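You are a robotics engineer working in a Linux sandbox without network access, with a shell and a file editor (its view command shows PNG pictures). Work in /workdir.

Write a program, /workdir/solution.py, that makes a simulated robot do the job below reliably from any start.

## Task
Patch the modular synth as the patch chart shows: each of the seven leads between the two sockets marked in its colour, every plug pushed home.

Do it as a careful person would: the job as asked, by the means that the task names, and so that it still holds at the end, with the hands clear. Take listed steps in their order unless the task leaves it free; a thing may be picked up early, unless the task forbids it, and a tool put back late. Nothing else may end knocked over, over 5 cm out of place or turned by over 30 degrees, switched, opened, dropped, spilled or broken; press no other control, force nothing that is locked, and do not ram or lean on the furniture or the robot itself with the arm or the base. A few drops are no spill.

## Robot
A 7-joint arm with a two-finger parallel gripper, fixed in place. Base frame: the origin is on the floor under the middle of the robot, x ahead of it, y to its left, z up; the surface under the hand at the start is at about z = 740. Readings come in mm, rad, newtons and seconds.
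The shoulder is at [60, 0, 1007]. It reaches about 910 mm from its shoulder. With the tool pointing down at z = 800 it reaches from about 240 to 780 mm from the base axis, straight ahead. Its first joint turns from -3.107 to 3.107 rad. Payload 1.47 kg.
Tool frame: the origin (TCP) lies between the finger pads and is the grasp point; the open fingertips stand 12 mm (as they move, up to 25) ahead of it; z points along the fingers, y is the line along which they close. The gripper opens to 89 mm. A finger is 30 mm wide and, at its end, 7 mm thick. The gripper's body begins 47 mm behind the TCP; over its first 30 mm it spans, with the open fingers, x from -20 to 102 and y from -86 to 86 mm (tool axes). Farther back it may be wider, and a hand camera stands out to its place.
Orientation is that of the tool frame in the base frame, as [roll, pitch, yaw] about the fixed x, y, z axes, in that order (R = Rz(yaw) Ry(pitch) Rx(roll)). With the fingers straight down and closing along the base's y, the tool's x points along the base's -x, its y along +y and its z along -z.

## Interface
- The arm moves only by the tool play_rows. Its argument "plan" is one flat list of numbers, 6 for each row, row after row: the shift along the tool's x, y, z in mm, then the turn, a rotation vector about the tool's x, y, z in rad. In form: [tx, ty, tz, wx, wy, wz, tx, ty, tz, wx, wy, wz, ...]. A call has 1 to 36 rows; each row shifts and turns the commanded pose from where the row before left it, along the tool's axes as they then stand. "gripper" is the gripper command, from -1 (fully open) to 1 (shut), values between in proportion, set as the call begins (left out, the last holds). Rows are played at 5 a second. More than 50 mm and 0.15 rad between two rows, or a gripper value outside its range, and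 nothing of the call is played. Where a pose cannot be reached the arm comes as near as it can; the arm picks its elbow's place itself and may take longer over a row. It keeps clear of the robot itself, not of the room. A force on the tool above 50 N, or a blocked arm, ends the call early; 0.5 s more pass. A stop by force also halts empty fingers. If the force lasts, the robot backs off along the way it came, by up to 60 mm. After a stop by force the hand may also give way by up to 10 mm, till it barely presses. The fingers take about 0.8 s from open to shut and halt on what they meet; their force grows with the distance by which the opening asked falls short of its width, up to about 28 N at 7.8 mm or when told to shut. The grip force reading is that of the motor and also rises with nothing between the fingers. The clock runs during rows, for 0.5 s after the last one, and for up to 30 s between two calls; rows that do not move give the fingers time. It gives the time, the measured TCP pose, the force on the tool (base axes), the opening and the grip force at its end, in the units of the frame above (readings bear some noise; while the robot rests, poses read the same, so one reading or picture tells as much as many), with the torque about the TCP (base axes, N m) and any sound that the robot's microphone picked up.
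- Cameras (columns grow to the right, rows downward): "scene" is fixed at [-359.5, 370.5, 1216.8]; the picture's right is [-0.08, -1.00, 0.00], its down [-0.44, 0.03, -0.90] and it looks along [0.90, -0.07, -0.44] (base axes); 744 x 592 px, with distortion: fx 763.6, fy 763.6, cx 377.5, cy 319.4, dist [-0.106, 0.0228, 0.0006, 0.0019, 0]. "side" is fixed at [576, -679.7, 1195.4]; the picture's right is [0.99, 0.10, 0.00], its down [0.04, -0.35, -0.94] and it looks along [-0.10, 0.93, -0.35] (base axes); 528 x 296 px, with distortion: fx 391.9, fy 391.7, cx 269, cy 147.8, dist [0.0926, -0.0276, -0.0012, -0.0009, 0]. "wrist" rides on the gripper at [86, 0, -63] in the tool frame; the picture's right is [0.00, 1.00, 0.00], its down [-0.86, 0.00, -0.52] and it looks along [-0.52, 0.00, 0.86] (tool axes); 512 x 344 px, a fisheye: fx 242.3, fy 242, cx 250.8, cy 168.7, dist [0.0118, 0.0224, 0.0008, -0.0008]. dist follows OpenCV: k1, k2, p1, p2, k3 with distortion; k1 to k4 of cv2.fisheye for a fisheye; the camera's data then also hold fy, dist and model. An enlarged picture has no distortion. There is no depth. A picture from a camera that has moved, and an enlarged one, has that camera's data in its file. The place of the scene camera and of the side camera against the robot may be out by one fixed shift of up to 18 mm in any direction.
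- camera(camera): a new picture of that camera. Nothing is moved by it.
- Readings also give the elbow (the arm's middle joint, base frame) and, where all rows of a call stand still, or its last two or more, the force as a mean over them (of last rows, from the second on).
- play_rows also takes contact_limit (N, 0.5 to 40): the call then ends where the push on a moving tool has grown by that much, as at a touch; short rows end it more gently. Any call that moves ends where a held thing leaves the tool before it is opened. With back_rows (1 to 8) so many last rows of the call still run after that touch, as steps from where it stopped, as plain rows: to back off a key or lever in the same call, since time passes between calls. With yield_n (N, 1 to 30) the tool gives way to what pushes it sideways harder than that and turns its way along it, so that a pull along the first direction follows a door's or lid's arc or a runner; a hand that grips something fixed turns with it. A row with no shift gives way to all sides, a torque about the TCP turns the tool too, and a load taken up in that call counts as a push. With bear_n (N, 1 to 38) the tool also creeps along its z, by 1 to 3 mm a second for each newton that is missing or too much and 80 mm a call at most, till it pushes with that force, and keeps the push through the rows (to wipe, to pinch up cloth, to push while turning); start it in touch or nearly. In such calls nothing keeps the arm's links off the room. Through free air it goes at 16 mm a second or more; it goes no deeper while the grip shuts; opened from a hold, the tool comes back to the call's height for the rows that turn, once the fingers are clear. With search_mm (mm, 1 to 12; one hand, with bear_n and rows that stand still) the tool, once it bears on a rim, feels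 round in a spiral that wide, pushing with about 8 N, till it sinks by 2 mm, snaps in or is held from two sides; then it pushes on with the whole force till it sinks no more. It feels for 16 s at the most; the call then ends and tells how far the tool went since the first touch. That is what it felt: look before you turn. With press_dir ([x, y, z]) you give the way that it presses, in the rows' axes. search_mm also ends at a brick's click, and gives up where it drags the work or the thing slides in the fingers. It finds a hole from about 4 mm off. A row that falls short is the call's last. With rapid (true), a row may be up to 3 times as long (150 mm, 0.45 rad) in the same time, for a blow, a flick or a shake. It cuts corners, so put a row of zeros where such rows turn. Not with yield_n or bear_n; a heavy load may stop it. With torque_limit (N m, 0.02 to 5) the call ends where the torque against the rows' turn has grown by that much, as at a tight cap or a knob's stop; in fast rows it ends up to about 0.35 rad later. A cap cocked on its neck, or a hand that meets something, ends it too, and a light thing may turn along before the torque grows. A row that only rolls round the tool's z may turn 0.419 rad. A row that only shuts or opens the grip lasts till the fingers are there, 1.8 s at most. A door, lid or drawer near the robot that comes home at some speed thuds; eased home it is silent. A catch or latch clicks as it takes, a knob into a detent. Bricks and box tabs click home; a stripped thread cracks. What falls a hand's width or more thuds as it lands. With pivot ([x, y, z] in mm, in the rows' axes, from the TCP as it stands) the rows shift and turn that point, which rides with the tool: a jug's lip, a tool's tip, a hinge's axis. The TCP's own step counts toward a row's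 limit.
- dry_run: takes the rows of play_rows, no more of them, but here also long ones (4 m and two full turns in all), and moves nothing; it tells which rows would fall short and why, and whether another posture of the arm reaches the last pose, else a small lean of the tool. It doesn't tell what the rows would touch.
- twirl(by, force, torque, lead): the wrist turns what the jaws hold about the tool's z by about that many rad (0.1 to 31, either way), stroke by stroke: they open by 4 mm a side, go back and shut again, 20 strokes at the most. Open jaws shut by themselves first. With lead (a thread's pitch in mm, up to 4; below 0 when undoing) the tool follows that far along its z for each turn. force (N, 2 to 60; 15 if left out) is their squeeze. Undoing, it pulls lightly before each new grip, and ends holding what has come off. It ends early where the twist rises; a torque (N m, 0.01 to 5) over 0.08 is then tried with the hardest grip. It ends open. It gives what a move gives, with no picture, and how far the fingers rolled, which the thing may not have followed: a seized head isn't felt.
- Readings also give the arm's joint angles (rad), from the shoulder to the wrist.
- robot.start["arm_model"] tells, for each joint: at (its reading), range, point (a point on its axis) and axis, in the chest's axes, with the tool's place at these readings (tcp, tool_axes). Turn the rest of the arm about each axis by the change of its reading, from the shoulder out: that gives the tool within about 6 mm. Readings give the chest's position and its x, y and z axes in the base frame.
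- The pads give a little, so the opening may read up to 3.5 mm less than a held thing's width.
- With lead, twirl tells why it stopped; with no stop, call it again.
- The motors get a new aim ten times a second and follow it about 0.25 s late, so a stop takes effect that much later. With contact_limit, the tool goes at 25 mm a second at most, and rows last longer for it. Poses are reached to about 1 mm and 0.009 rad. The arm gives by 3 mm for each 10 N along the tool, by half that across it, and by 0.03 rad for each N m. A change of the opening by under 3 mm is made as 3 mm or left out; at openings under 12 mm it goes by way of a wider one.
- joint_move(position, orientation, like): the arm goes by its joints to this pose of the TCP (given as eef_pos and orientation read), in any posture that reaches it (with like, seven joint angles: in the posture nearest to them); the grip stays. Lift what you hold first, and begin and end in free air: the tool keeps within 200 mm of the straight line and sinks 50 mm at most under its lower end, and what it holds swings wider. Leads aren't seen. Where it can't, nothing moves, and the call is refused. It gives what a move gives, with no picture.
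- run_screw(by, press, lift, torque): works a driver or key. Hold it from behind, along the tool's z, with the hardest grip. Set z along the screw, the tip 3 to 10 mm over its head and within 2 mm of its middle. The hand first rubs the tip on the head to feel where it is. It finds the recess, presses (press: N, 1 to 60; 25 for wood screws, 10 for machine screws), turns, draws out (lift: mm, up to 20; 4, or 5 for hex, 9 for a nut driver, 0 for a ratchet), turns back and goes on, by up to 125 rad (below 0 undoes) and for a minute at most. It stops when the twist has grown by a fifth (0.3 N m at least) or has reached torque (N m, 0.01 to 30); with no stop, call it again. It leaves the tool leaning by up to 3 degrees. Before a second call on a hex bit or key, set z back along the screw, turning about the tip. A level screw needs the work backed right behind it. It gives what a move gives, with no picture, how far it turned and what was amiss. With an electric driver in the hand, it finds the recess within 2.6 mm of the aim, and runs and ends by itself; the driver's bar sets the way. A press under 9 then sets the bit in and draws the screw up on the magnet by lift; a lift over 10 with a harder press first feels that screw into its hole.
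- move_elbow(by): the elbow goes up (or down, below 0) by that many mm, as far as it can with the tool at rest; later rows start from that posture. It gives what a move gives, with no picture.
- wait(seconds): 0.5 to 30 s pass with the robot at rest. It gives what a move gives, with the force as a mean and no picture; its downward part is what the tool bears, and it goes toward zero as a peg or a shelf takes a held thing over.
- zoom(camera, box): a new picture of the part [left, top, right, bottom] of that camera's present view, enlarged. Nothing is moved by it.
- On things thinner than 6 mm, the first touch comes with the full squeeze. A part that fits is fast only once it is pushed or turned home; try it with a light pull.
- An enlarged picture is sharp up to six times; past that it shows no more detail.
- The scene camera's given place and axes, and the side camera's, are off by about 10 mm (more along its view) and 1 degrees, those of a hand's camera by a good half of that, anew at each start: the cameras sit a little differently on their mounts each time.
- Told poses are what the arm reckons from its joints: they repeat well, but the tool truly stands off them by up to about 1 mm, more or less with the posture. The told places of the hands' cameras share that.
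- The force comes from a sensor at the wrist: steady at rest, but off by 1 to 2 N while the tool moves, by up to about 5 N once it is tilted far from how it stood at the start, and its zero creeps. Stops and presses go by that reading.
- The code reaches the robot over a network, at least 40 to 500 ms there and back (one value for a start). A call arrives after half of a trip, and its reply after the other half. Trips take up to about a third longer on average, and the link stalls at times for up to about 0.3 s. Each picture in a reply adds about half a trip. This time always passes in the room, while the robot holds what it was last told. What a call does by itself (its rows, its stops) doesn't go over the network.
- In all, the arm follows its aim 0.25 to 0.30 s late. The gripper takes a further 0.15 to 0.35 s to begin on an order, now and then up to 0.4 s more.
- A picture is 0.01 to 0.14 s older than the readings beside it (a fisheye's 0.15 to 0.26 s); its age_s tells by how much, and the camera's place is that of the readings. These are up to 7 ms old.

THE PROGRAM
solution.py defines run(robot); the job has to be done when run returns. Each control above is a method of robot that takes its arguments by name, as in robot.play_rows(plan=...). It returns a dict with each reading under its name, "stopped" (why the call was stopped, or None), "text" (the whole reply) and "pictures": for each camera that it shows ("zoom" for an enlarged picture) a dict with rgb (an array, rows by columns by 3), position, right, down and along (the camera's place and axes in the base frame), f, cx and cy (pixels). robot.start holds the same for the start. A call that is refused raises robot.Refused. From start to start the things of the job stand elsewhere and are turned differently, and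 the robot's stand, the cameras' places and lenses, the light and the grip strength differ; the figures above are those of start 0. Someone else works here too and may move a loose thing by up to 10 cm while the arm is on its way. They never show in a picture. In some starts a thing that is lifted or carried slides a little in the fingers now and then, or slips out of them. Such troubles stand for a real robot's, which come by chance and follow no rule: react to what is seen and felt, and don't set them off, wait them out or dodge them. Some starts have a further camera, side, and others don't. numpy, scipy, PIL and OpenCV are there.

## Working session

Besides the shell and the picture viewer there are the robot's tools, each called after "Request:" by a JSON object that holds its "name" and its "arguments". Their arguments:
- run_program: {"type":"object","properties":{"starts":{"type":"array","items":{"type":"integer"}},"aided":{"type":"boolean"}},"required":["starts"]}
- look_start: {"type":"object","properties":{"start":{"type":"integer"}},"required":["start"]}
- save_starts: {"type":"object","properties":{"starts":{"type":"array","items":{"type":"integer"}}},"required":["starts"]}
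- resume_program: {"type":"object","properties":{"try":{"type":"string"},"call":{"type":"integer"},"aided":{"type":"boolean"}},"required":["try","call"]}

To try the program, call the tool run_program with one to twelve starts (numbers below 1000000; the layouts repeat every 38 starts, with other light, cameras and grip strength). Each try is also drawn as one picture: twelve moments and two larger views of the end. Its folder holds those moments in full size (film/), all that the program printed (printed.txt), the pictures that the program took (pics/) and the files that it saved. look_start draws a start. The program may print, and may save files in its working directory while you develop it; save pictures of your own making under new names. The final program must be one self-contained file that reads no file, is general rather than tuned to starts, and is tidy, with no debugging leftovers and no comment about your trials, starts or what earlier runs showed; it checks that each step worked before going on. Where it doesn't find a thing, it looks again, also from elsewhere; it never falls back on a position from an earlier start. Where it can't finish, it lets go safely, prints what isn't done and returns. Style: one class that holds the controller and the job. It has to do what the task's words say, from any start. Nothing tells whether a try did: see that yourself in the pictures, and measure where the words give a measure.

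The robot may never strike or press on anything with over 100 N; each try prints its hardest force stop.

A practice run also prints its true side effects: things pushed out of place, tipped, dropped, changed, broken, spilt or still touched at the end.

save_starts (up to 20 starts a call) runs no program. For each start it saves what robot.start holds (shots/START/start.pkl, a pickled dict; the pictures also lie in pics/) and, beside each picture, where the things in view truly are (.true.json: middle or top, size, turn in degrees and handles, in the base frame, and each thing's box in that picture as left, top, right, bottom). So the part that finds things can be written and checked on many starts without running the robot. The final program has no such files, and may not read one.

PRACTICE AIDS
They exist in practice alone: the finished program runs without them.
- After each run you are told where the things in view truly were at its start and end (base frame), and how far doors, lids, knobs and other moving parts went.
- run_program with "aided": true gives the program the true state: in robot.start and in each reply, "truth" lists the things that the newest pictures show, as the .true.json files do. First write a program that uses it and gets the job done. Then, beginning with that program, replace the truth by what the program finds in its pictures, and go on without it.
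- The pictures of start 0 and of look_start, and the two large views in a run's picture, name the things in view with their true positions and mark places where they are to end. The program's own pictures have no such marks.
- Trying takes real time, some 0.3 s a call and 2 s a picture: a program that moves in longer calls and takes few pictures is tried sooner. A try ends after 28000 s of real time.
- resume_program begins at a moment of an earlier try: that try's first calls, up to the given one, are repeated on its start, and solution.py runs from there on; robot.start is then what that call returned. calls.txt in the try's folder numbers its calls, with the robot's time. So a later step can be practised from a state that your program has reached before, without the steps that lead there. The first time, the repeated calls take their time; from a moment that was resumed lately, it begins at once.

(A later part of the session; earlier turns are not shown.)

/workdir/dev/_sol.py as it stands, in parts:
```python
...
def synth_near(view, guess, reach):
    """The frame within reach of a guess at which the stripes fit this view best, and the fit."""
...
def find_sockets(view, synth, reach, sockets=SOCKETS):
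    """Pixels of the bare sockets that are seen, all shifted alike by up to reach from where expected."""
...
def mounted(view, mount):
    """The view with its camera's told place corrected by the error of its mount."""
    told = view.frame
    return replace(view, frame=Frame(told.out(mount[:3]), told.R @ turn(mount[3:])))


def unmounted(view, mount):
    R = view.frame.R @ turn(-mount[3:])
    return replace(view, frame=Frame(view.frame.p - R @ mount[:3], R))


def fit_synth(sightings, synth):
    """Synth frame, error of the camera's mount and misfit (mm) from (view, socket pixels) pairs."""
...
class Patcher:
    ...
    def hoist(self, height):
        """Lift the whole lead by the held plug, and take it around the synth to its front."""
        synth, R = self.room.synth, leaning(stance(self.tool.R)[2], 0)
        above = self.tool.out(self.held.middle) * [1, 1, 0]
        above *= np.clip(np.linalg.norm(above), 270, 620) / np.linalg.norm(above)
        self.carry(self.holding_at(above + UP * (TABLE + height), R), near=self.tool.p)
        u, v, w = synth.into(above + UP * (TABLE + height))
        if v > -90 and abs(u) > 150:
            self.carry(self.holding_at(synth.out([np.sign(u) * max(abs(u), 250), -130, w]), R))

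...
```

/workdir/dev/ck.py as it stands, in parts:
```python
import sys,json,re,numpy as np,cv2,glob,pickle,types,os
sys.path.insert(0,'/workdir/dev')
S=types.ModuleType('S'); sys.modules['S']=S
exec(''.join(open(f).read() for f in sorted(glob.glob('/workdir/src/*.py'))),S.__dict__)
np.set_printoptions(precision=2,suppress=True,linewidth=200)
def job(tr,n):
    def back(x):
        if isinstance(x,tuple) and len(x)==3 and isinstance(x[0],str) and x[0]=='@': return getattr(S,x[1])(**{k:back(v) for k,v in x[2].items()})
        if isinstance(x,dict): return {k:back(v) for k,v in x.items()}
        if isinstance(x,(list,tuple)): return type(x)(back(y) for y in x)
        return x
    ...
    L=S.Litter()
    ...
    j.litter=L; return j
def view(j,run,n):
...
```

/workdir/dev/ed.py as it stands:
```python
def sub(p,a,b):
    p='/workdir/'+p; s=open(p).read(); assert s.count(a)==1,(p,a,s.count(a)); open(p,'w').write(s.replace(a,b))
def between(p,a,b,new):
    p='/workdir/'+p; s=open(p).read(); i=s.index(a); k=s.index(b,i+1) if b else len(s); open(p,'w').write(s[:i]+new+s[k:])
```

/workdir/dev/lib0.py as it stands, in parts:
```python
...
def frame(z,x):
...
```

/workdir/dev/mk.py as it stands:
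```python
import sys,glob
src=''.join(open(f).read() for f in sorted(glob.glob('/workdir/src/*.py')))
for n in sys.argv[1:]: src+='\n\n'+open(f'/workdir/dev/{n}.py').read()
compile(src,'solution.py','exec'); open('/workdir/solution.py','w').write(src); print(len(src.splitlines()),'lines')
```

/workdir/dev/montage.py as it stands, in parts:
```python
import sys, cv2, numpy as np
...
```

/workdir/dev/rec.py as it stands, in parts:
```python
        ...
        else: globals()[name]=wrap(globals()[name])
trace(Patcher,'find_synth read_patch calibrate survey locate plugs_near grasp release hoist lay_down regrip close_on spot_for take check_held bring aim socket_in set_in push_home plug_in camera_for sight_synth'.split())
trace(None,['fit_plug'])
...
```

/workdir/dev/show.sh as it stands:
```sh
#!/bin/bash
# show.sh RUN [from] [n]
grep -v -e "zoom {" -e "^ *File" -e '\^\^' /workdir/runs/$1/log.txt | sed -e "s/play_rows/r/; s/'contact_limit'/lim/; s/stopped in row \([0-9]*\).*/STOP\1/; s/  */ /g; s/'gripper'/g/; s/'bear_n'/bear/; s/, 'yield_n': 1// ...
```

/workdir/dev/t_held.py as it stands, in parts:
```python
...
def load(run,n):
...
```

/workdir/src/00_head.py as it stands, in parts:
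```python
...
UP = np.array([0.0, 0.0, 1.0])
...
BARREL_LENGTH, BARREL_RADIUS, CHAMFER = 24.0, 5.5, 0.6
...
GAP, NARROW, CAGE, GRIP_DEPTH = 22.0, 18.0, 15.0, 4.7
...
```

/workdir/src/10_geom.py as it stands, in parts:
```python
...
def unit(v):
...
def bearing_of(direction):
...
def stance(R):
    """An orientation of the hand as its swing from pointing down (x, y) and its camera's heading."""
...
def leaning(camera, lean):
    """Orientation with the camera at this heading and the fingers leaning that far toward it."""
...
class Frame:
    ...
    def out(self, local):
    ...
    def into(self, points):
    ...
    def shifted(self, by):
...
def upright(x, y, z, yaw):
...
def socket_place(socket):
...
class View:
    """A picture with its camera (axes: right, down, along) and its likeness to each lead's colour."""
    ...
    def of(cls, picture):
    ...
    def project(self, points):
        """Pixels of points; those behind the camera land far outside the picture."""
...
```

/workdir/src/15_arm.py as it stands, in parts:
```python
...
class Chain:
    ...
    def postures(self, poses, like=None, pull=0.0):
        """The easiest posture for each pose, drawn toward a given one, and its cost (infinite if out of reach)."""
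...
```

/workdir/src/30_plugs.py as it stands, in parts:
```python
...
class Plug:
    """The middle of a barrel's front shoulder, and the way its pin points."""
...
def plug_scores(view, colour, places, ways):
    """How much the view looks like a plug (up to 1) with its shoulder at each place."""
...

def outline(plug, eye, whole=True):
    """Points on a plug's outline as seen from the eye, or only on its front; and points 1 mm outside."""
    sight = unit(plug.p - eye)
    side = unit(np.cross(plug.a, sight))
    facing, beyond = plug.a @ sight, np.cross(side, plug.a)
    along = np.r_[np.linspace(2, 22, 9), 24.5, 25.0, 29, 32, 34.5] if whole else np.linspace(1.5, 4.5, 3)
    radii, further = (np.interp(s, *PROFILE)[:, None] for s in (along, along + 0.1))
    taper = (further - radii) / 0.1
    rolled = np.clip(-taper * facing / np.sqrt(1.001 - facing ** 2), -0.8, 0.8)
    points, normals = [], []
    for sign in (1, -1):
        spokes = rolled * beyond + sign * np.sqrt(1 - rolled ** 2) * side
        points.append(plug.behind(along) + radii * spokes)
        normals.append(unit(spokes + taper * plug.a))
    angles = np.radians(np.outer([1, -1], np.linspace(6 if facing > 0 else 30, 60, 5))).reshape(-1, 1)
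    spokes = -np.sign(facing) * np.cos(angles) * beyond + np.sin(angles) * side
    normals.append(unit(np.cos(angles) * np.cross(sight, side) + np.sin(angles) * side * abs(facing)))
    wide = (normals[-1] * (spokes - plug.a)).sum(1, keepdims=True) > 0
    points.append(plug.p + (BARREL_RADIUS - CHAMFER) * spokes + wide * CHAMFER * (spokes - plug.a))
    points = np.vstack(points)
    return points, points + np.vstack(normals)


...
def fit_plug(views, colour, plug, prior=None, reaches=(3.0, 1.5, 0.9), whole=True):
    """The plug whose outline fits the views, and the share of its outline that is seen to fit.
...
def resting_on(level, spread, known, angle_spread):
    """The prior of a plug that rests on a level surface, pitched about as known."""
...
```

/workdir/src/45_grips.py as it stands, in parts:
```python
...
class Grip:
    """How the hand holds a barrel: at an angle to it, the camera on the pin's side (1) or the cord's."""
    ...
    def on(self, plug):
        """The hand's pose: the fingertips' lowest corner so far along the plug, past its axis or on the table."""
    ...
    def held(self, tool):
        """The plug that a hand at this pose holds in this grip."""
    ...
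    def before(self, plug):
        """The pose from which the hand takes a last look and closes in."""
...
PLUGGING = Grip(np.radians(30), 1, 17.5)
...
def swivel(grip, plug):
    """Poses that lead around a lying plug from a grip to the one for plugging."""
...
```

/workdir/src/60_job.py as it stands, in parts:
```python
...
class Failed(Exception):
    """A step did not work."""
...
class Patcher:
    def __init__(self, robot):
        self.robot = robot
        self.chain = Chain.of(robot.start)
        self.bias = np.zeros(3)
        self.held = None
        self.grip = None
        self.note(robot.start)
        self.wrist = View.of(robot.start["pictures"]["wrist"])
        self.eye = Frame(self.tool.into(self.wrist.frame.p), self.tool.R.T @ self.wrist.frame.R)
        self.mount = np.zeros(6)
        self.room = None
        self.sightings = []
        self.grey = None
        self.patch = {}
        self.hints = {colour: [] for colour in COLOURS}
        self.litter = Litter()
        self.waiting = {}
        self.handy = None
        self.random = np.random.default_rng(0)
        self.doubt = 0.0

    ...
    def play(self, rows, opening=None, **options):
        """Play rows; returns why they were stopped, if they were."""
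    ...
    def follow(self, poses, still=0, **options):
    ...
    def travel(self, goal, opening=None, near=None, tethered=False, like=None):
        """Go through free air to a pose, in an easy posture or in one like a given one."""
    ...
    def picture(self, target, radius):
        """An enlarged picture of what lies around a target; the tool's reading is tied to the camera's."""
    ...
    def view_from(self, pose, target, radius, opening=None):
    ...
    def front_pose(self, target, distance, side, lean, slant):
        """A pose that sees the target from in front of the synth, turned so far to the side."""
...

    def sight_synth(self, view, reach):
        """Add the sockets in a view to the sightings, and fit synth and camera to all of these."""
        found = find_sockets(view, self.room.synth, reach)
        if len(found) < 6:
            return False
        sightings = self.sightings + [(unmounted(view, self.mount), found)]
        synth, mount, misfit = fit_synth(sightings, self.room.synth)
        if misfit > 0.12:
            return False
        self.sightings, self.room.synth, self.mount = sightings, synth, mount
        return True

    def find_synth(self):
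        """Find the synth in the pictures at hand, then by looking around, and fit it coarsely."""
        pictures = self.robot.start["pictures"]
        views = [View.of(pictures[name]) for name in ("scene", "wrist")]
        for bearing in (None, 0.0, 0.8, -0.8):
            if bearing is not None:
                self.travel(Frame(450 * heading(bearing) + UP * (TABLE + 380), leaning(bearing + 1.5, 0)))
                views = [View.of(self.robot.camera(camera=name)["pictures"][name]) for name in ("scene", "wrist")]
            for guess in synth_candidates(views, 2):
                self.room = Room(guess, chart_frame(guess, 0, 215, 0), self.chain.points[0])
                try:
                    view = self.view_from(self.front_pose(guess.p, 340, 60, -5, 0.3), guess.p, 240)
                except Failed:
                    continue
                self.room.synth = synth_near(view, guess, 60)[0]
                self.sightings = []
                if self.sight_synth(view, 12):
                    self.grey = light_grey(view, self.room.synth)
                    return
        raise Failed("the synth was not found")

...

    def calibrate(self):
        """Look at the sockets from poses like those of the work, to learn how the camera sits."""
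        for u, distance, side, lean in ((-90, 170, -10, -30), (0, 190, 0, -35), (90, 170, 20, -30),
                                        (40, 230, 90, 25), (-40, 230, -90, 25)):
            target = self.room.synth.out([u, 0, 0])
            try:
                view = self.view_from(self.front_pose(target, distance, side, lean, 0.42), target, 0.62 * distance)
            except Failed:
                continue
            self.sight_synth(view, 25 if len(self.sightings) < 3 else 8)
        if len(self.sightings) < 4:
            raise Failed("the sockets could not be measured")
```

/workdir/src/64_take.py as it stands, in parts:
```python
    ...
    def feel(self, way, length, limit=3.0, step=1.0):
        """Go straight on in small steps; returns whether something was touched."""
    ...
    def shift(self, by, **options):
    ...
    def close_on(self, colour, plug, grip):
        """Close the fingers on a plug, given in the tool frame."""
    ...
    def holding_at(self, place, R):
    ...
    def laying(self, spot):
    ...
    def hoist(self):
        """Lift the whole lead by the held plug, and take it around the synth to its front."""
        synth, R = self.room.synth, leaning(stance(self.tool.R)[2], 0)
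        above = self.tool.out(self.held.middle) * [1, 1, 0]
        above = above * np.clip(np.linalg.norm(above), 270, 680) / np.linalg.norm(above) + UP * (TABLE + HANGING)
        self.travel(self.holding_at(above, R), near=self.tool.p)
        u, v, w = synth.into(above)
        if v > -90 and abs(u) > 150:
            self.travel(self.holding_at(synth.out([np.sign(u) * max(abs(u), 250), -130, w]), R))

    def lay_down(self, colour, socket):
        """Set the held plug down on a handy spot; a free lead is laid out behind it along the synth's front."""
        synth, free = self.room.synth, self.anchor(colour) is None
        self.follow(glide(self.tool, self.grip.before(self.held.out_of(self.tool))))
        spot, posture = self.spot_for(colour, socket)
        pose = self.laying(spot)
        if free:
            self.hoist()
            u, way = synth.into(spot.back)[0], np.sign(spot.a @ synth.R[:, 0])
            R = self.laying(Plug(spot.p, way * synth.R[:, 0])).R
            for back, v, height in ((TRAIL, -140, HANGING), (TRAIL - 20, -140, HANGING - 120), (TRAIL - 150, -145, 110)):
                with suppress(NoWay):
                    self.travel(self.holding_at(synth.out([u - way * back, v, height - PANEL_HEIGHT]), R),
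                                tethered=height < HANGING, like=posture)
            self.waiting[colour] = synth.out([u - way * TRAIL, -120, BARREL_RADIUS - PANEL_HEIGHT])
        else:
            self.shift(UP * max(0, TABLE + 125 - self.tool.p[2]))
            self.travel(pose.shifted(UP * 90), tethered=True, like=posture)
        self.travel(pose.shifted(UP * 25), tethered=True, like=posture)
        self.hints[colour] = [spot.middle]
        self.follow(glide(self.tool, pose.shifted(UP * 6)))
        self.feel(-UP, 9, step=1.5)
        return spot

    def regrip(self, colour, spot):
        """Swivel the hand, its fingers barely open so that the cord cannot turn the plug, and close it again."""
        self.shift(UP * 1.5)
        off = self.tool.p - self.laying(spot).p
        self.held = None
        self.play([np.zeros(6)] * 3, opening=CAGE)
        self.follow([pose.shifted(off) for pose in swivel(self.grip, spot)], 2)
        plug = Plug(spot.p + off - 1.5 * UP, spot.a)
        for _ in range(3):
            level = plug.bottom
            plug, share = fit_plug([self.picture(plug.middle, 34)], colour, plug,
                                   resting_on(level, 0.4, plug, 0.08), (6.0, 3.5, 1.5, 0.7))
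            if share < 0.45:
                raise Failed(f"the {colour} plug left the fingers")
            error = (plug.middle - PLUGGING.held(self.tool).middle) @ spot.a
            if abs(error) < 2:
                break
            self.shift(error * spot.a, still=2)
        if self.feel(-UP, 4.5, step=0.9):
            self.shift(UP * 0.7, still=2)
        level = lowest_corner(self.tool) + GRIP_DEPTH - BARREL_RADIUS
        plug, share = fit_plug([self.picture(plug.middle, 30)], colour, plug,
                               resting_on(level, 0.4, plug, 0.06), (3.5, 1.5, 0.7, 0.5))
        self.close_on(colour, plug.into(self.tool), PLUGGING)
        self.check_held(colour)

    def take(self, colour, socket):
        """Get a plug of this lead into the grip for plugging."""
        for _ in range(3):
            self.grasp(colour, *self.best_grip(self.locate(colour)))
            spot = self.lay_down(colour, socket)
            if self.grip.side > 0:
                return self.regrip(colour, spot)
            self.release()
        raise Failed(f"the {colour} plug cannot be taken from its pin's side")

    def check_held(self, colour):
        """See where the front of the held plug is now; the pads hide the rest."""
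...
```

```bash
cd /workdir; Q=1 dev/show.sh 025_start1 1 40 | cut -c1-150; for s in 5 8; do echo == $s; Q=1 dev/show.sh 025_start$s 1 999 | grep -B7 -m1 '^! ' ; done; echo == 0;  Q=1 dev/show.sh 025_start0 1 999 | grep -B12 -m1 '^! '; ls runs/025_start0/pics | tail -3
```

```text
> find_synth
 [1 t=6.0] joint_move 0 p=[519.6 156.5 1036.1] F=[0.0 0.2 0.2] w=88.9 q=[0.9 0.1 -0.5 1.7 -0.2 1.4 -0.1] 
 [2 t=9.1] joint_move 0 p=[599.2 283.5 1051.7] F=[0.3 -0.1 -0.1] w=88.9 q=[0.4 0.5 0.0 1.2 0.1 1.5 1.8] 
 [3 t=10.1] r 1 p=[599.2 283.2 1051.8] F=[0.1 0.1 0.0] w=88.9 q=[0.4 0.5 0.0 1.2 0.1 1.5 1.8] 
> sight_synth V 12
< sight_synth True
> read_patch
 [5 t=12.9] joint_move 0 p=[594.1 249.2 1072.3] F=[0.3 0.0 0.2] w=88.9 q=[0.3 0.0 0.0 2.0 0.7 0.7 2.0] 
 [6 t=14.0] r 1 p=[594.2 249.1 1072.2] F=[0.5 -0.1 0.2] w=88.9 q=[0.3 0.0 0.0 2.0 0.7 0.7 2.0] 
< read_patch ['yellow' 'blue' 'green' 'orange' 'white' 'purple' 'red']
> calibrate
 [8 t=21.1] joint_move 0 p=[492.0 382.8 880.2] F=[-0.2 0.1 0.3] w=88.9 q=[0.3 0.3 0.4 2.2 -0.7 0.2 -2.5] 
 [9 t=22.2] r 1 p=[491.9 383.3 880.5] F=[0.3 0.1 0.2] w=88.9 q=[0.3 0.3 0.4 2.2 -0.7 0.2 -2.5] 
> sight_synth V 25
< sight_synth True
 [11 t=29.4] joint_move 0 p=[543.9 311.8 888.0] F=[0.0 -0.1 0.0] w=88.9 q=[0.3 0.2 0.3 2.3 0.6 0.1 2.4] 
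 [12 t=30.5] r 1 p=[543.8 311.9 887.9] F=[0.1 -0.1 0.1] w=88.9 q=[0.3 0.2 0.3 2.3 0.6 0.1 2.4] 
> sight_synth V 25
< sight_synth True
 [14 t=32.9] joint_move 0 p=[637.9 259.6 882.2] F=[-0.2 0.1 0.2] w=88.9 q=[0.2 0.4 0.2 1.8 0.6 0.6 1.9] 
 [15 t=33.9] r 1 p=[638.2 260.3 882.2] F=[0.0 -0.1 0.1] w=88.9 q=[0.2 0.4 0.2 1.8 0.6 0.6 1.9] 
> sight_synth V 8
< sight_synth False
 [17 t=36.6] joint_move 0 p=[575.3 360.8 930.9] F=[0.1 0.4 -0.1] w=88.9 q=[0.9 0.6 -0.1 1.5 -0.4 1.1 1.7] 
 [18 t=37.6] r 1 p=[575.3 360.8 930.8] F=[0.2 0.4 -0.2] w=88.9 q=[0.9 0.6 -0.1 1.5 -0.4 1.1 1.7] 
> sight_synth V 8
< sight_synth False
 [20 t=43.3] joint_move 0 p=[595.3 342.5 930.6] F=[0.1 -0.1 0.0] w=88.9 q=[0.3 0.8 0.2 1.1 0.3 1.5 -2.0] 
 [21 t=44.3] r 1 p=[595.3 342.3 930.6] F=[-0.1 0.0 -0.2] w=88.9 q=[0.3 0.8 0.2 1.1 0.3 1.5 -2.0] 
> sight_synth V 8
< sight_synth False
! calibrate Failed: the sockets could not be measured
Traceback (most recent call last):
<run_path>.Failed: the sockets could not be measured

== 5
> close_on purple Plug([12.1 0. 20.37],[ 1. -0. 0.01]) Grip(89,1,27,0)
 [45 t=71.2] r 2 {g: 1.0} p=[571.5 -429.3 766.3] F=[-0.3 -0.1 -0.2] w=10.0 q=[-0.7 0.9 0.0 1.2 -0.0 1.0 -2.0] 
> lay_down purple [1,0]
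 [46 t=72.4] r 2 p=[570.6 -430.1 821.4] F=[-0.1 -0.3 -0.2] w=10.0 q=[-0.7 0.9 0.0 1.2 -0.0 1.1 -2.0] 
> spot_for purple [1,0]
< spot_for [Plug([354.76 -92.93 745.74],[0.16 0.99 0. ]),[-0.35 -0.05 0. 2.81 0.05 0.39 -1.8 ]]
> hoist
! hoist Failed: there is no clear way
== 8
> close_on purple Plug([12.09 0. 19.69],[ 1. -0. 0.02]) Grip(89,1,27,0)
 [45 t=61.4] r 2 {g: 1.0} p=[562.5 -494.0 769.4] F=[0.3 0.3 0.2] w=9.9 q=[-0.8 1.1 0.1 0.9 -0.0 1.2 -2.0] 
> lay_down purple [1,0]
 [46 t=62.4] r 2 p=[562.6 -493.4 826.5] F=[-0.4 -0.1 -0.8] w=9.9 q=[-0.8 1.0 0.1 0.9 -0.0 1.2 -2.0] 
> spot_for purple [1,0]
< spot_for [Plug([ 356.62 -122.52 745.79],[0.17 0.99 0. ]),[-0.44 -0.02 0. 2.77 0.04 0.4 -1.87]]
> hoist
! hoist Failed: there is no clear way
== 0
 [52 t=90.9] joint_move 0 p=[504.6 38.5 1104.6] F=[0.2 -0.1 0.1] w=9.9 q=[-0.0 -0.1 0.1 1.7 0.0 1.5 -2.4] 
 [53 t=92.4] joint_move 0 p=[489.5 51.0 984.6] F=[0.1 -0.1 0.1] w=9.9 q=[0.1 -0.1 -0.0 2.1 0.0 1.2 -2.3] 
 [54 t=94.1] joint_move 0 p=[388.3 133.5 870.0] F=[0.0 -0.1 -0.1] w=9.9 q=[0.4 -0.2 0.0 2.6 0.0 0.8 -2.1] 
 [55 t=95.7] joint_move 0 p=[284.3 232.8 791.0] F=[0.2 -0.3 -0.1] w=9.9 q=[0.8 -0.1 0.0 2.8 0.0 0.5 -1.8] 
 [56 t=96.9] r 1 p=[284.6 232.7 772.7] F=[0.1 -0.4 0.1] w=9.9 q=[0.8 -0.0 0.0 2.8 0.0 0.4 -1.8] 
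 [57 t=98.8] r 6 {lim: 3.0} p=[285.2 232.9 767.9] F=[0.1 -0.2 0.1] w=9.9 q=[0.8 -0.0 0.0 2.8 0.0 0.4 -1.8] STOP6
< lay_down Plug([273.71 239.81 745.96],[-0.86 0.52 0. ])
> regrip purple Plug([273.71 239.81 745.96],[-0.86 0.52 0. ])
 [59 t=100.3] r 1 p=[284.9 233.0 769.1] F=[0.0 -0.3 -0.1] w=9.9 q=[0.8 -0.0 0.0 2.8 0.0 0.4 -1.8] 
 [60 t=102.2] r 3 {g: 0.66} p=[284.9 233.0 769.1] F=[0.1 -0.3 0.1] w=15.2 q=[0.8 -0.0 0.0 2.8 0.0 0.4 -1.8] 
 [61 t=105.8] r 14 p=[301.9 222.4 769.4] F=[2.4 -1.6 1.0] w=15.2 q=[0.4 0.5 -0.1 2.2 0.7 1.4 -2.9] 
< fit_plug [Plug([274. 240.94 747.04],[-0.85 0.53 0.01]),0.21]
! regrip Failed: the purple plug left the fingers
073_zoom.png
078_zoom.json
078_zoom.png
```

```bash
cd /workdir; ls runs/025_start0/pics runs/025_start1/pics | grep png | tr '\n' ' '; python3 dev/montage.py dev/out/m.png 3 0.6 runs/025_start0/pics/078_zoom.png runs/025_start0/d_*lay* $(ls runs/025_start1/pics/*zoom.png | tail -5 | head -4)
```

```text
000_scene.png 000_side.png 000_wrist.png 004_zoom.png 007_zoom.png 011_zoom.png 015_zoom.png 018_zoom.png 022_zoom.png 026_zoom.png 030_zoom.png 035_zoom.png 039_zoom.png 042_zoom.png 046_zoom.png 050_zoom.png 054_zoom.png 073_zoom.png 078_zoom.png 000_scene.png 000_side.png 000_wrist.png 005_zoom.png 009_zoom.png 013_zoom.png 017_zoom.png 020_zoom.png 024_zoom.png 028_zoom.png 
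```

View /workdir/dev/out/m.png

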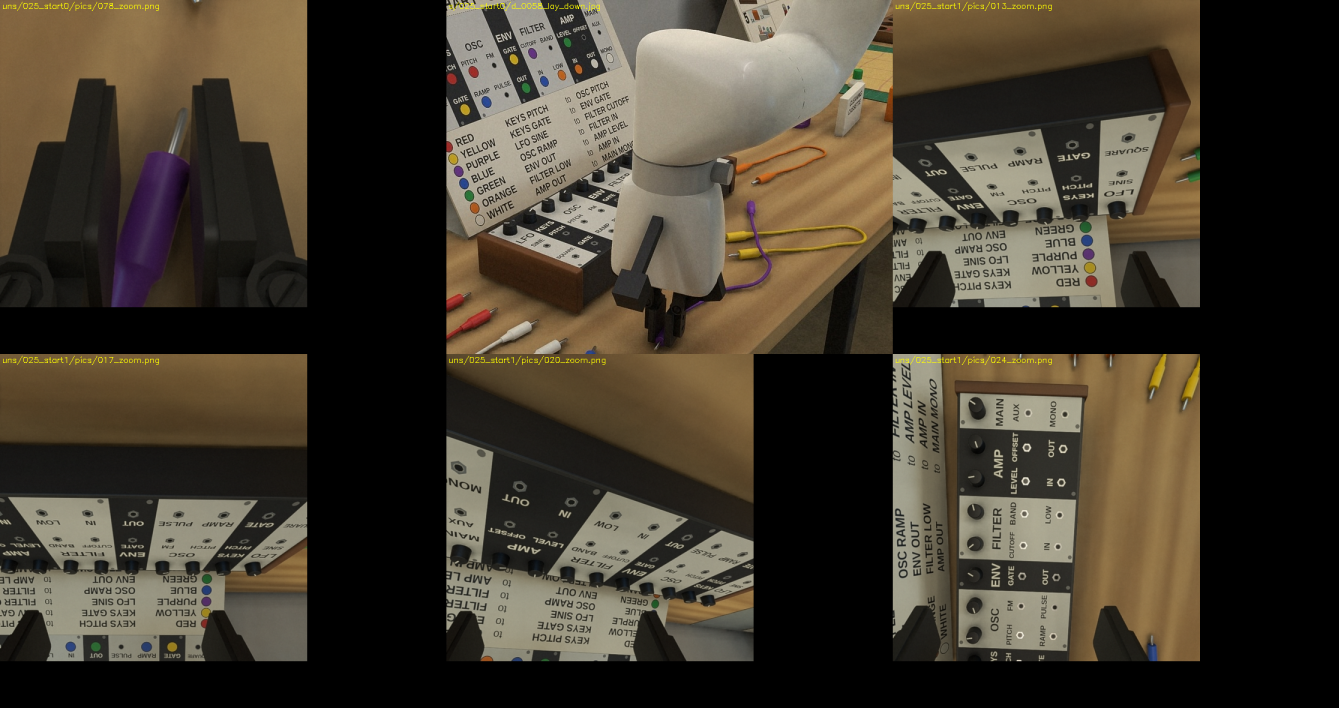

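```bash
cd /workdir; grep -A9 "grasp purple Plug(\[616" runs/023_start0/log.txt | grep -v zoom | cut -c1-140 | tail -4; cat > dev/t4.py <<'E'
from ck import *
import ck
run='025_start1'
j0=job('023_start1',32)
def raw(n):
    d=json.load(open(f'/workdir/runs/{run}/pics/{n:03d}_zoom.json')); d['rgb']=cv2.imread(f'/workdir/runs/{run}/pics/{n:03d}_zoom.png')[...,::-1].copy(); return S.View.of(d)
print(j0.room.synth.p,j0.mount)
j=job('023_start1',32); j.mount=np.zeros(6); j.sightings=[]
v=raw(5); j.room.synth=S.synth_near(v,S.upright(*j0.room.synth.p[:2],793,S.bearing_of(j0.room.synth.R[:,0])),60)[0]
for n,reach in ((5,12),(13,25),(17,25),(20,8),(24,8),(28,8)):
    v=S.mounted(raw(n),j.mount); found=S.find_sockets(v,j.room.synth,reach)
    true=S.mounted(raw(n),j0.mount)
    err=[np.linalg.norm(true.project(j0.room.synth.out(S.socket_place(s)))-p)*true.frame.into(j0.room.synth.out(S.socket_place(s)))[2]/true.focal[0] for s,p in found.items()]
    sg=j.sightings+[(raw(n),found)]
    synth,mount,mis=S.fit_synth(sg,j.room.synth)
    print(n,len(found),np.round(err,1),round(mis,3),synth.p,mount[:3],mount[3:]*1000)
    j.sight_synth(v,reach)
E
python3 dev/t4.py; cat > dev/t2.py <<'E'
from ck import *
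j=job('025_start8',31)
pl=S.Plug(np.array([565.53,-482.65,745.36]),S.unit([.35,.94,0]))
g=S.Grip(np.radians(89),1,27)
pose=g.before(pl); j.joints=np.array([-0.8,1.0,0.1,0.9,-0.0,1.2,-2.0])
q,c=j.chain.postures([pose],j.joints,1.0); j.joints=q[0]; j.tool=pose; j.held=pl.into(g.on(pl)); j.opening=10
R=S.leaning(S.stance(j.tool.R)[2],0)
for r in (620,680):
  above=j.tool.out(j.held.middle)*[1,1,0]
  above=above*np.clip(np.linalg.norm(above),270,r)/np.linalg.norm(above)+S.UP*(S.TABLE+S.HANGING)
  goal=j.holding_at(above,R)
  last,cost=j.chain.postures([goal],j.joints,0.08); print(last,cost)
E
python3 dev/t2.py
```

```text
   [71 t=111.8] play_rows 3  p=[584.5, 26.9, 781.4] F=[-0.5, 0.7, -3.0] w=22.1 q=[-0.8, 0.6, 0.9, 2.5, -2.6, 1.0, 2.5]   
   [72 t=112.8] play_rows 1  p=[585.6, 27.1, 772.1] F=[-0.2, 0.9, -3.1] w=22.1 q=[-0.8, 0.7, 0.9, 2.4, -2.6, 1.0, 2.5]   
   [73 t=115.1] play_rows 8 {'contact_limit': 3.0} p=[585.3, 26.5, 765.8] F=[-0.3, 0.8, -2.5] w=22.1 q=[-0.8, 0.7, 0.9, 2.4, -2.6, 1.0, 2.5]
   [74 t=116.5] play_rows 3  p=[585.3, 26.6, 765.8] F=[-0.3, 0.9, -2.4] w=22.1 q=[-0.8, 0.7, 0.9, 2.4, -2.6, 1.0, 2.5]   
[578.79 327.16 790.5 ] [  2.88  -0.78 -12.21   0.     0.    -0.01]
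5 13 [0.4 0.3 0.4 0.4 0.3 0.3 0.3 0.4 0.5 0.4 0.3 0.4 0.4] 0.031 [581.82 336.57 792.57] [ 0.01  6.22 -8.91] [-1.89 -3.36 -2.5 ]
13 11 [34.3 33.4 32.6 31.8 31.  34.1 33.4 32.7 32.1 31.4 30.7] 0.091 [583.72 351.78 792.95] [-14.34  11.07   4.21] [-11.01  18.52  -5.76]
17 12 [32.9 33.3 33.6 34.  34.4 34.7 33.3 33.7 34.  34.3 34.6 34.8] 0.049 [585.56 350.41 794.06] [-21.98  10.75   4.  ] [ -6.99  35.69 -15.63]
[[-0.79  0.4   0.    1.11 -0.    1.63 -2.01]] [0.08]
[[-0.79  0.65  0.    0.74 -0.    1.74 -2.  ]] [inf]Traceback (most recent call last):
  File "/workdir/dev/t4.py", line 15, in <module>
    synth,mount,mis=S.fit_synth(sg,j.room.synth)
                    ~~~~~~~~~~~^^^^^^^^^^^^^^^^^
  File "<string>", line 434, in fit_synth
    return func(*args, **kwargs)
    vector_fun = VectorFunction(
        fun_wrapped,
    ...<6 lines>...
        workers=workers
    )
    self._update_fun()
    ~~~~~~~~~~~~~~~~^^
    self.f = self.fun_wrapped(xp_copy(self.x))
             ~~~~~~~~~~~~~~~~^^^^^^^^^^^^^^^^^
    return np.atleast_1d(self.fun(x))
                         ~~~~~~~~^^^
    return self.f(x, *self.args, **self.kwargs)
           ~~~~~~^^^^^^^^^^^^^^^^^^^^^^^^^^^^^^
  File "<string>", line 434, in <lambda>
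  File "<string>", line 429, in misfits
  File "<string>", line 124, in out
ValueError: matmul: Input operand 1 has a mismatch in its core dimension 0, with gufunc signature (n?,k),(k,m?)->(n?,m?) (size 3 is different from 0)
```

```bash
cd /workdir/dev; python3 - <<'E'
from ed import *
sub('src/64_take.py','270, 680)','270, 620)')
between('src/60_job.py','    def sight_synth','    def find_synth','''    def sight_synth(self, view, reach):
        """Add the sockets in a view to the sightings, and fit synth and camera to all of these."""
        guess = synth_near(view, self.room.synth, reach)[0]
        found = find_sockets(view, guess, 10)
        if len(found) < 6:
            return False
        sightings = self.sightings + [(unmounted(view, self.mount), found)]
        synth, mount, misfit = fit_synth(sightings, self.room.synth if self.sightings else guess)
        if misfit > 0.12:
            return False
        self.sightings, self.room.synth, self.mount = sightings, synth, mount
        return True

''')
sub('src/60_job.py','''                self.room.synth = synth_near(view, guess, 60)[0]
                self.sightings = []
                if self.sight_synth(view, 12):''','''                self.sightings = []
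                if self.sight_synth(view, 60):''')
between('src/60_job.py','    def calibrate',None,'''    def calibrate(self):
        """Look at the sockets from above and from poses like those of the work, to learn how the camera sits."""
        for u, distance, side, lean in ((40, 230, 90, 25), (-40, 230, -90, 25), (-90, 170, -30, -30),
                                        (0, 190, 25, -35), (90, 170, 35, -30)):
            target = self.room.synth.out([u, 0, 0])
            with suppress(NoWay):
                view = self.view_from(self.front_pose(target, distance, side, lean, 0.42), target, 0.62 * distance)
                self.sight_synth(view, 30 if len(self.sightings) < 3 else 8)
        if len(self.sightings) < 4:
            raise Failed("the sockets could not be measured")
''')
sub('src/30_plugs.py','''def outline(plug''','''def seek_plug(view, colour, plug):
    """The likeliest plug in a view among those slid a little along the table and turned from a given one."""
    ahead, aside, yaw = (ticks.reshape(-1, 1) for ticks in np.meshgrid(
        np.arange(-14, 14.1, 1.0), np.arange(-4, 4.1, 0.8), np.radians(np.arange(-30, 31, 4))))
    left = np.cross(UP, plug.a)
    ways = plug.a * np.cos(yaw) + left * np.sin(yaw)
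    places = plug.middle + ahead * plug.a + aside * left + ways * BARREL_LENGTH / 2
    best = (plug_scores(view, colour, places, ways) - 0.002 * np.abs(ahead[:, 0])).argmax()
    return Plug(places[best], unit(ways[best]))


def outline(plug''')
between('src/64_take.py','    def regrip','    def take','''    def between_fingers(self, colour, plug):
        """Where a plug lies between the open fingers, whose tips are at the table."""
        view = self.picture(plug.middle, 32)
        guess = seek_plug(view, colour, plug)
        plug, share = fit_plug([view], colour, guess, resting_on(plug.bottom, 0.4, plug, 0.06), (2.5, 1.5, 0.7, 0.5))
        if share < 0.45:
            raise Failed(f"the {colour} plug left the fingers")
        return plug

    def regrip(self, colour, spot):
        """Swivel the hand, its fingers barely open so that the cord cannot turn the plug, and close it again."""
        self.shift(UP * 1.5)
        off = self.tool.p - self.laying(spot).p
        self.held = None
        self.play([np.zeros(6)] * 3, opening=CAGE)
        self.follow([pose.shifted(off) for pose in swivel(self.grip, spot)], 2)
        for _ in range(3):
            if self.feel(-UP, 4.5, step=0.9):
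                self.shift(UP * 0.7, still=2)
            wanted = PLUGGING.held(self.tool)
            plug = self.between_fingers(colour, Plug(wanted.p, spot.a))
            error = (plug.middle - wanted.middle) @ spot.a
            if abs(error) < 2:
                break
            self.shift(error * spot.a + UP * 1.5, still=2)
        straight = unit(plug.a @ self.tool.R * [1, 0, 1])
        self.close_on(colour, Plug(self.tool.into(plug.middle) + straight * BARREL_LENGTH / 2, straight), PLUGGING)
        self.check_held(colour)

''')
sub('dev/rec.py',"lay_down regrip","lay_down between_fingers regrip")
E
cat > t4.py <<'E'
from ck import *
import time
run='025_start1'
j0=job('023_start1',32)
def raw(n):
    d=json.load(open(f'/workdir/runs/{run}/pics/{n:03d}_zoom.json')); d['rgb']=cv2.imread(f'/workdir/runs/{run}/pics/{n:03d}_zoom.png')[...,::-1].copy(); return S.View.of(d)
print(j0.room.synth.p,j0.mount)
j=job('023_start1',32); j.mount=np.zeros(6); j.sightings=[]
for n,reach in ((5,60),(24,30),(28,30),(13,8),(17,8),(20,8)):
    t=time.time(); v=S.mounted(raw(n),j.mount); g,sc=S.synth_near(v,j.room.synth,reach)
    print(n,g.p-j.room.synth.p,round(sc,2),j.sight_synth(v,reach),j.room.synth.p,j.mount[:3],j.mount[3:]*1000,round(time.time()-t,1))
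j=job('025_start0',[int(f.split('_')[-1][:-4]) for f in glob.glob('/workdir/runs/025_start0/ck_*.pkl')][0])
v=view(j,'025_start0',78); pl=S.Plug(np.array([274.,240.94,747.04]),S.unit([-.86,.52,0]))
g=S.seek_plug(v,'purple',pl); f,sh=S.fit_plug([v],'purple',g,S.resting_on(pl.bottom,.4,pl,.06),(2.5,1.5,.7,.5)); print(g,f,sh)
E
python3 t4.py; cd ..; python3 dev/mk.py rec e6
```

```text
[578.79 327.16 790.5 ] [  2.88  -0.78 -12.21   0.     0.    -0.01]
5 [4. 2. 0.] 0.59 True [581.77 336.54 792.57] [ 0.01  6.21 -8.9 ] [-1.84 -3.22 -2.4 ] 0.4
24 [-6. -2.  0.] 0.57 True [580.11 326.54 792.32] [  3.66  -0.83 -14.23] [ 0.08 -2.14 -2.16] 0.4
28 [-2. -2.  0.] 0.55 True [579.31 326.16 792.67] [  3.87  -0.51 -14.39] [ 0.68  0.46 -4.25] 0.5
13 [0. 0. 0.] 0.44 True [579.18 326.22 792.62] [  4.32  -0.5  -14.31] [ 0.46 -1.43  1.42] 0.4
17 [0. 0. 0.] 0.56 True [579.2  326.32 792.75] [  4.15  -0.49 -14.47] [ 0.05 -1.18  0.54] 0.4
20 [0. 0. 0.] 0.63 True [579.18 326.35 792.88] [  4.04  -0.49 -14.62] [-0.1  -0.94 -0.34] 0.5
Plug(p=array([286.08, 237.03, 747.04]), a=array([-0.71,  0.71,  0.  ])) Plug(p=array([288.14, 235.73, 746.15]), a=array([-0.67,  0.74, -0.  ])) 0.6578947368421053
1666 lines
```

```bash
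cd /workdir/dev; python3 - <<'E'
from ed import *
sub('src/64_take.py','''        self.shift(UP * 1.5)
        off = self.tool.p - self.laying(spot).p
        self.held = None
        self.play([np.zeros(6)] * 3, opening=CAGE)
        self.follow([pose.shifted(off) for pose in swivel(self.grip, spot)], 2)
''','''        self.shift(UP * 1.5)
        off = self.tool.p - self.laying(spot).p
        self.held = None
        self.play([np.zeros(6)] * 3, opening=CAGE)
        laid = Plug(spot.p + off - 1.5 * UP, spot.a)
        slid = (self.between_fingers(colour, laid).middle - laid.middle) @ spot.a
        grip = replace(self.grip, along=self.grip.along + slid)
        self.follow([pose.shifted(off + slid * spot.a) for pose in swivel(grip, spot)], 2)
''')
sub('src/64_take.py','''        self.travel(pose.shifted(UP * 25), tethered=True, like=posture)
''','''        self.travel(pose.shifted(UP * 25 + 25 * spot.a * [1, 1, 0] * free), tethered=True, like=posture)
''')
sub('src/30_plugs.py','np.arange(-14, 14.1, 1.0)','np.arange(-18, 18.1, 1.0)')
E
cd ..; python3 dev/mk.py rec e6
```

```text
1669 lines
```

Request:
{"name": "run_program", "arguments": {"starts": [0,1,5,8]}}

```text
start 0: the program ran to its end; ended at 162 s after 101 calls; force stops 0; side effects: none; picture: runs/026_start0/film.png
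truly, at the start (base frame, mm): red patch lead middle [283.0, 505.0, 742.0]; red patch plug middle [331.0, 419.0, 745.0], turned -135.0 degrees; red patch plug middle [364.0, 448.0, 745.0], turned -135.0 degrees; yellow patch lead middle [489.0, -21.0, 742.0]; yellow patch plug middle [442.0, 67.0, 745.0], turned -162.0 degrees; yellow patch plug middle [485.0, 79.0, 745.0], turned -162.0 degrees; purple patch lead middle [802.0, -9.0, 742.0]; purple patch plug middle [735.0, 65.0, 745.0], turned -148.0 degrees; purple patch plug middle [773.0, 86.0, 745.0], turned -147.0 degrees; blue patch lead middle [153.0, 332.0, 742.0]; blue patch plug middle [233.0, 273.0, 745.0], turned -111.0 degrees; blue patch plug middle [250.0, 314.0, 745.0], turned -111.0 degrees; green patch lead middle [442.0, 588.0, 742.0]; green patch plug middle [495.0, 503.0, 745.0], turned -132.0 degrees; green patch plug middle [526.0, 534.0, 745.0], turned -132.0 degrees; orange patch lead middle [719.0, -47.0, 742.0]
truly, at the end (base frame, mm): red patch lead middle [283.0, 505.0, 742.0]; red patch plug middle [331.0, 419.0, 745.0], turned -135.0 degrees; red patch plug middle [364.0, 448.0, 745.0], turned -135.0 degrees; yellow patch lead middle [488.0, -20.0, 743.0]; yellow patch plug middle [442.0, 66.0, 746.0], turned 14.0 degrees; yellow patch plug middle [484.0, 82.0, 746.0], turned -166.0 degrees; purple patch lead middle [414.0, 265.0, 786.0]; purple patch plug middle [395.0, 344.0, 803.0], turned 36.0 degrees; purple patch plug middle [506.0, 162.0, 745.0], turned 47.0 degrees; blue patch lead middle [153.0, 332.0, 742.0]; blue patch plug middle [233.0, 273.0, 745.0], turned -111.0 degrees; blue patch plug middle [250.0, 314.0, 745.0], turned -111.0 degrees; green patch lead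 middle [442.0, 588.0, 742.0]; green patch plug middle [495.0, 503.0, 745.0], turned -132.0 degrees; green patch plug middle [526.0, 534.0, 745.0], turned -132.0 degrees; orange patch lead middle [719.0, -47.0, 742.0]
purple (1, 0) True 152.6
Failed('the plug cannot be reached')

start 1: the program ran to its end; ended at 196 s after 125 calls; force stops 1, the hardest at 52 N; side effects: none; picture: runs/026_start1/film.png
truly, at the start (base frame, mm): red patch lead middle [328.0, 577.0, 744.0]; red patch plug middle [381.0, 492.0, 745.0], turned -138.0 degrees; red patch plug middle [408.0, 523.0, 745.0], turned -50.0 degrees; yellow patch lead middle [671.0, -27.0, 742.0]; yellow patch plug middle [603.0, 46.0, 745.0], turned -148.0 degrees; yellow patch plug middle [641.0, 68.0, 745.0], turned -147.0 degrees; purple patch lead middle [867.0, 93.0, 742.0]; purple patch plug middle [790.0, 156.0, 745.0], turned -140.0 degrees; purple patch plug middle [825.0, 183.0, 745.0], turned -139.0 degrees; blue patch lead middle [307.0, 375.0, 742.0]; blue patch plug middle [372.0, 300.0, 745.0], turned -124.0 degrees; blue patch plug middle [398.0, 335.0, 745.0], turned -124.0 degrees; green patch lead middle [374.0, 606.0, 744.0]; green patch plug middle [451.0, 551.0, 745.0], turned -109.0 degrees; green patch plug middle [476.0, 585.0, 745.0], turned -131.0 degrees; orange patch lead middle [794.0, 31.0, 742.0]
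truly, at the end (base frame, mm): red patch lead middle [328.0, 577.0, 744.0]; red patch plug middle [381.0, 492.0, 745.0], turned -138.0 degrees; red patch plug middle [408.0, 523.0, 745.0], turned -50.0 degrees; yellow patch lead middle [671.0, -26.0, 742.0]; yellow patch plug middle [603.0, 46.0, 745.0], turned -150.0 degrees; yellow patch plug middle [642.0, 71.0, 746.0], turned 30.0 degrees; purple patch lead middle [500.0, 370.0, 788.0]; purple patch plug middle [484.0, 453.0, 803.0], turned 44.0 degrees; purple patch plug middle [584.0, 258.0, 745.0], turned 43.0 degrees; blue patch lead middle [307.0, 375.0, 742.0]; blue patch plug middle [372.0, 300.0, 745.0], turned -124.0 degrees; blue patch plug middle [398.0, 335.0, 745.0], turned -124.0 degrees; green patch lead middle [374.0, 606.0, 744.0]; green patch plug middle [451.0, 551.0, 745.0], turned -109.0 degrees; green patch plug middle [476.0, 585.0, 745.0], turned -131.0 degrees; orange patch lead middle [794.0, 31.0, 743.0]
purple (1, 0) True 158.6
Failed('the plug cannot be reached')

start 5: the program ran to its end; ended at 184 s after 118 calls; force stops 0; side effects: none; picture: runs/026_start5/film.png
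truly, at the start (base frame, mm): red patch lead middle [517.0, 242.0, 742.0]; red patch plug middle [484.0, 148.0, 745.0], turned 177.0 degrees; red patch plug middle [528.0, 143.0, 745.0], turned 176.0 degrees; yellow patch lead middle [297.0, -313.0, 742.0]; yellow patch plug middle [313.0, -214.0, 745.0], turned 160.0 degrees; yellow patch plug middle [354.0, -231.0, 745.0], turned 161.0 degrees; purple patch lead middle [523.0, -513.0, 744.0]; purple patch plug middle [538.0, -415.0, 745.0], turned -111.0 degrees; purple patch plug middle [572.0, -429.0, 745.0], turned 163.0 degrees; blue patch lead middle [367.0, 52.0, 742.0]; blue patch plug middle [351.0, -33.0, 745.0], turned 167.0 degrees; blue patch plug middle [393.0, -46.0, 745.0], turned 160.0 degrees; green patch lead middle [592.0, 229.0, 742.0]; green patch plug middle [598.0, 130.0, 745.0], turned -161.0 degrees; green patch plug middle [640.0, 142.0, 745.0], turned -161.0 degrees; orange patch lead middle [478.0, -487.0, 743.0]
truly, at the end (base frame, mm): red patch lead middle [517.0, 242.0, 742.0]; red patch plug middle [484.0, 148.0, 745.0], turned 177.0 degrees; red patch plug middle [528.0, 143.0, 745.0], turned 176.0 degrees; yellow patch lead middle [297.0, -312.0, 743.0]; yellow patch plug middle [314.0, -215.0, 746.0], turned 156.0 degrees; yellow patch plug middle [354.0, -231.0, 745.0], turned 158.0 degrees; purple patch lead middle [430.0, 36.0, 815.0]; purple patch plug middle [408.0, -59.0, 748.0], turned 175.0 degrees; purple patch plug middle [489.0, 6.0, 803.0], turned -154.0 degrees; blue patch lead middle [367.0, 52.0, 742.0]; blue patch plug middle [351.0, -33.0, 745.0], turned 167.0 degrees; blue patch plug middle [393.0, -46.0, 745.0], turned 160.0 degrees; green patch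 lead middle [592.0, 229.0, 742.0]; green patch plug middle [598.0, 130.0, 745.0], turned -161.0 degrees; green patch plug middle [640.0, 142.0, 745.0], turned -161.0 degrees; orange patch lead middle [497.0, -472.0, 743.0]
purple (1, 0) True 142.4
Failed('the plug cannot be reached')

start 8: the program ran to its end; ended at 156 s after 121 calls; force stops 0; side effects: none; picture: runs/026_start8/film.png
truly, at the start (base frame, mm): red patch lead middle [515.0, 183.0, 742.0]; red patch plug middle [482.0, 90.0, 745.0], turned 175.0 degrees; red patch plug middle [525.0, 85.0, 745.0], turned 175.0 degrees; yellow patch lead middle [317.0, -362.0, 742.0]; yellow patch plug middle [270.0, -274.0, 745.0], turned -162.0 degrees; yellow patch plug middle [313.0, -262.0, 745.0], turned -161.0 degrees; purple patch lead middle [511.0, -578.0, 743.0]; purple patch plug middle [521.0, -479.0, 745.0], turned -109.0 degrees; purple patch plug middle [563.0, -492.0, 745.0], turned -180.0 degrees; blue patch lead middle [374.0, 20.0, 742.0]; blue patch plug middle [319.0, -62.0, 745.0], turned 161.0 degrees; blue patch plug middle [360.0, -78.0, 745.0], turned 160.0 degrees; green patch lead middle [592.0, 182.0, 742.0]; green patch plug middle [593.0, 83.0, 745.0], turned -163.0 degrees; green patch plug middle [636.0, 93.0, 745.0], turned -163.0 degrees; orange patch lead middle [530.0, -508.0, 743.0]
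truly, at the end (base frame, mm): red patch lead middle [515.0, 183.0, 742.0]; red patch plug middle [482.0, 90.0, 745.0], turned 175.0 degrees; red patch plug middle [525.0, 85.0, 745.0], turned 175.0 degrees; yellow patch lead middle [317.0, -362.0, 743.0]; yellow patch plug middle [270.0, -273.0, 746.0], turned 17.0 degrees; yellow patch plug middle [313.0, -262.0, 745.0], turned -164.0 degrees; purple patch lead middle [497.0, -104.0, 842.0]; purple patch plug middle [401.0, -140.0, 760.0], turned 16.0 degrees; purple patch plug middle [491.0, -24.0, 803.0], turned -12.0 degrees; blue patch lead middle [374.0, 20.0, 742.0]; blue patch plug middle [319.0, -62.0, 745.0], turned 161.0 degrees; blue patch plug middle [360.0, -78.0, 745.0], turned 160.0 degrees; green patch lead middle [592.0, 182.0, 742.0]; green patch plug middle [593.0, 83.0, 745.0], turned -163.0 degrees; green patch plug middle [636.0, 93.0, 745.0], turned -163.0 degrees; orange patch lead middle [407.0, -518.0, 743.0]
purple (1, 0) True 120.9
NoWay('there is no clear way')
```

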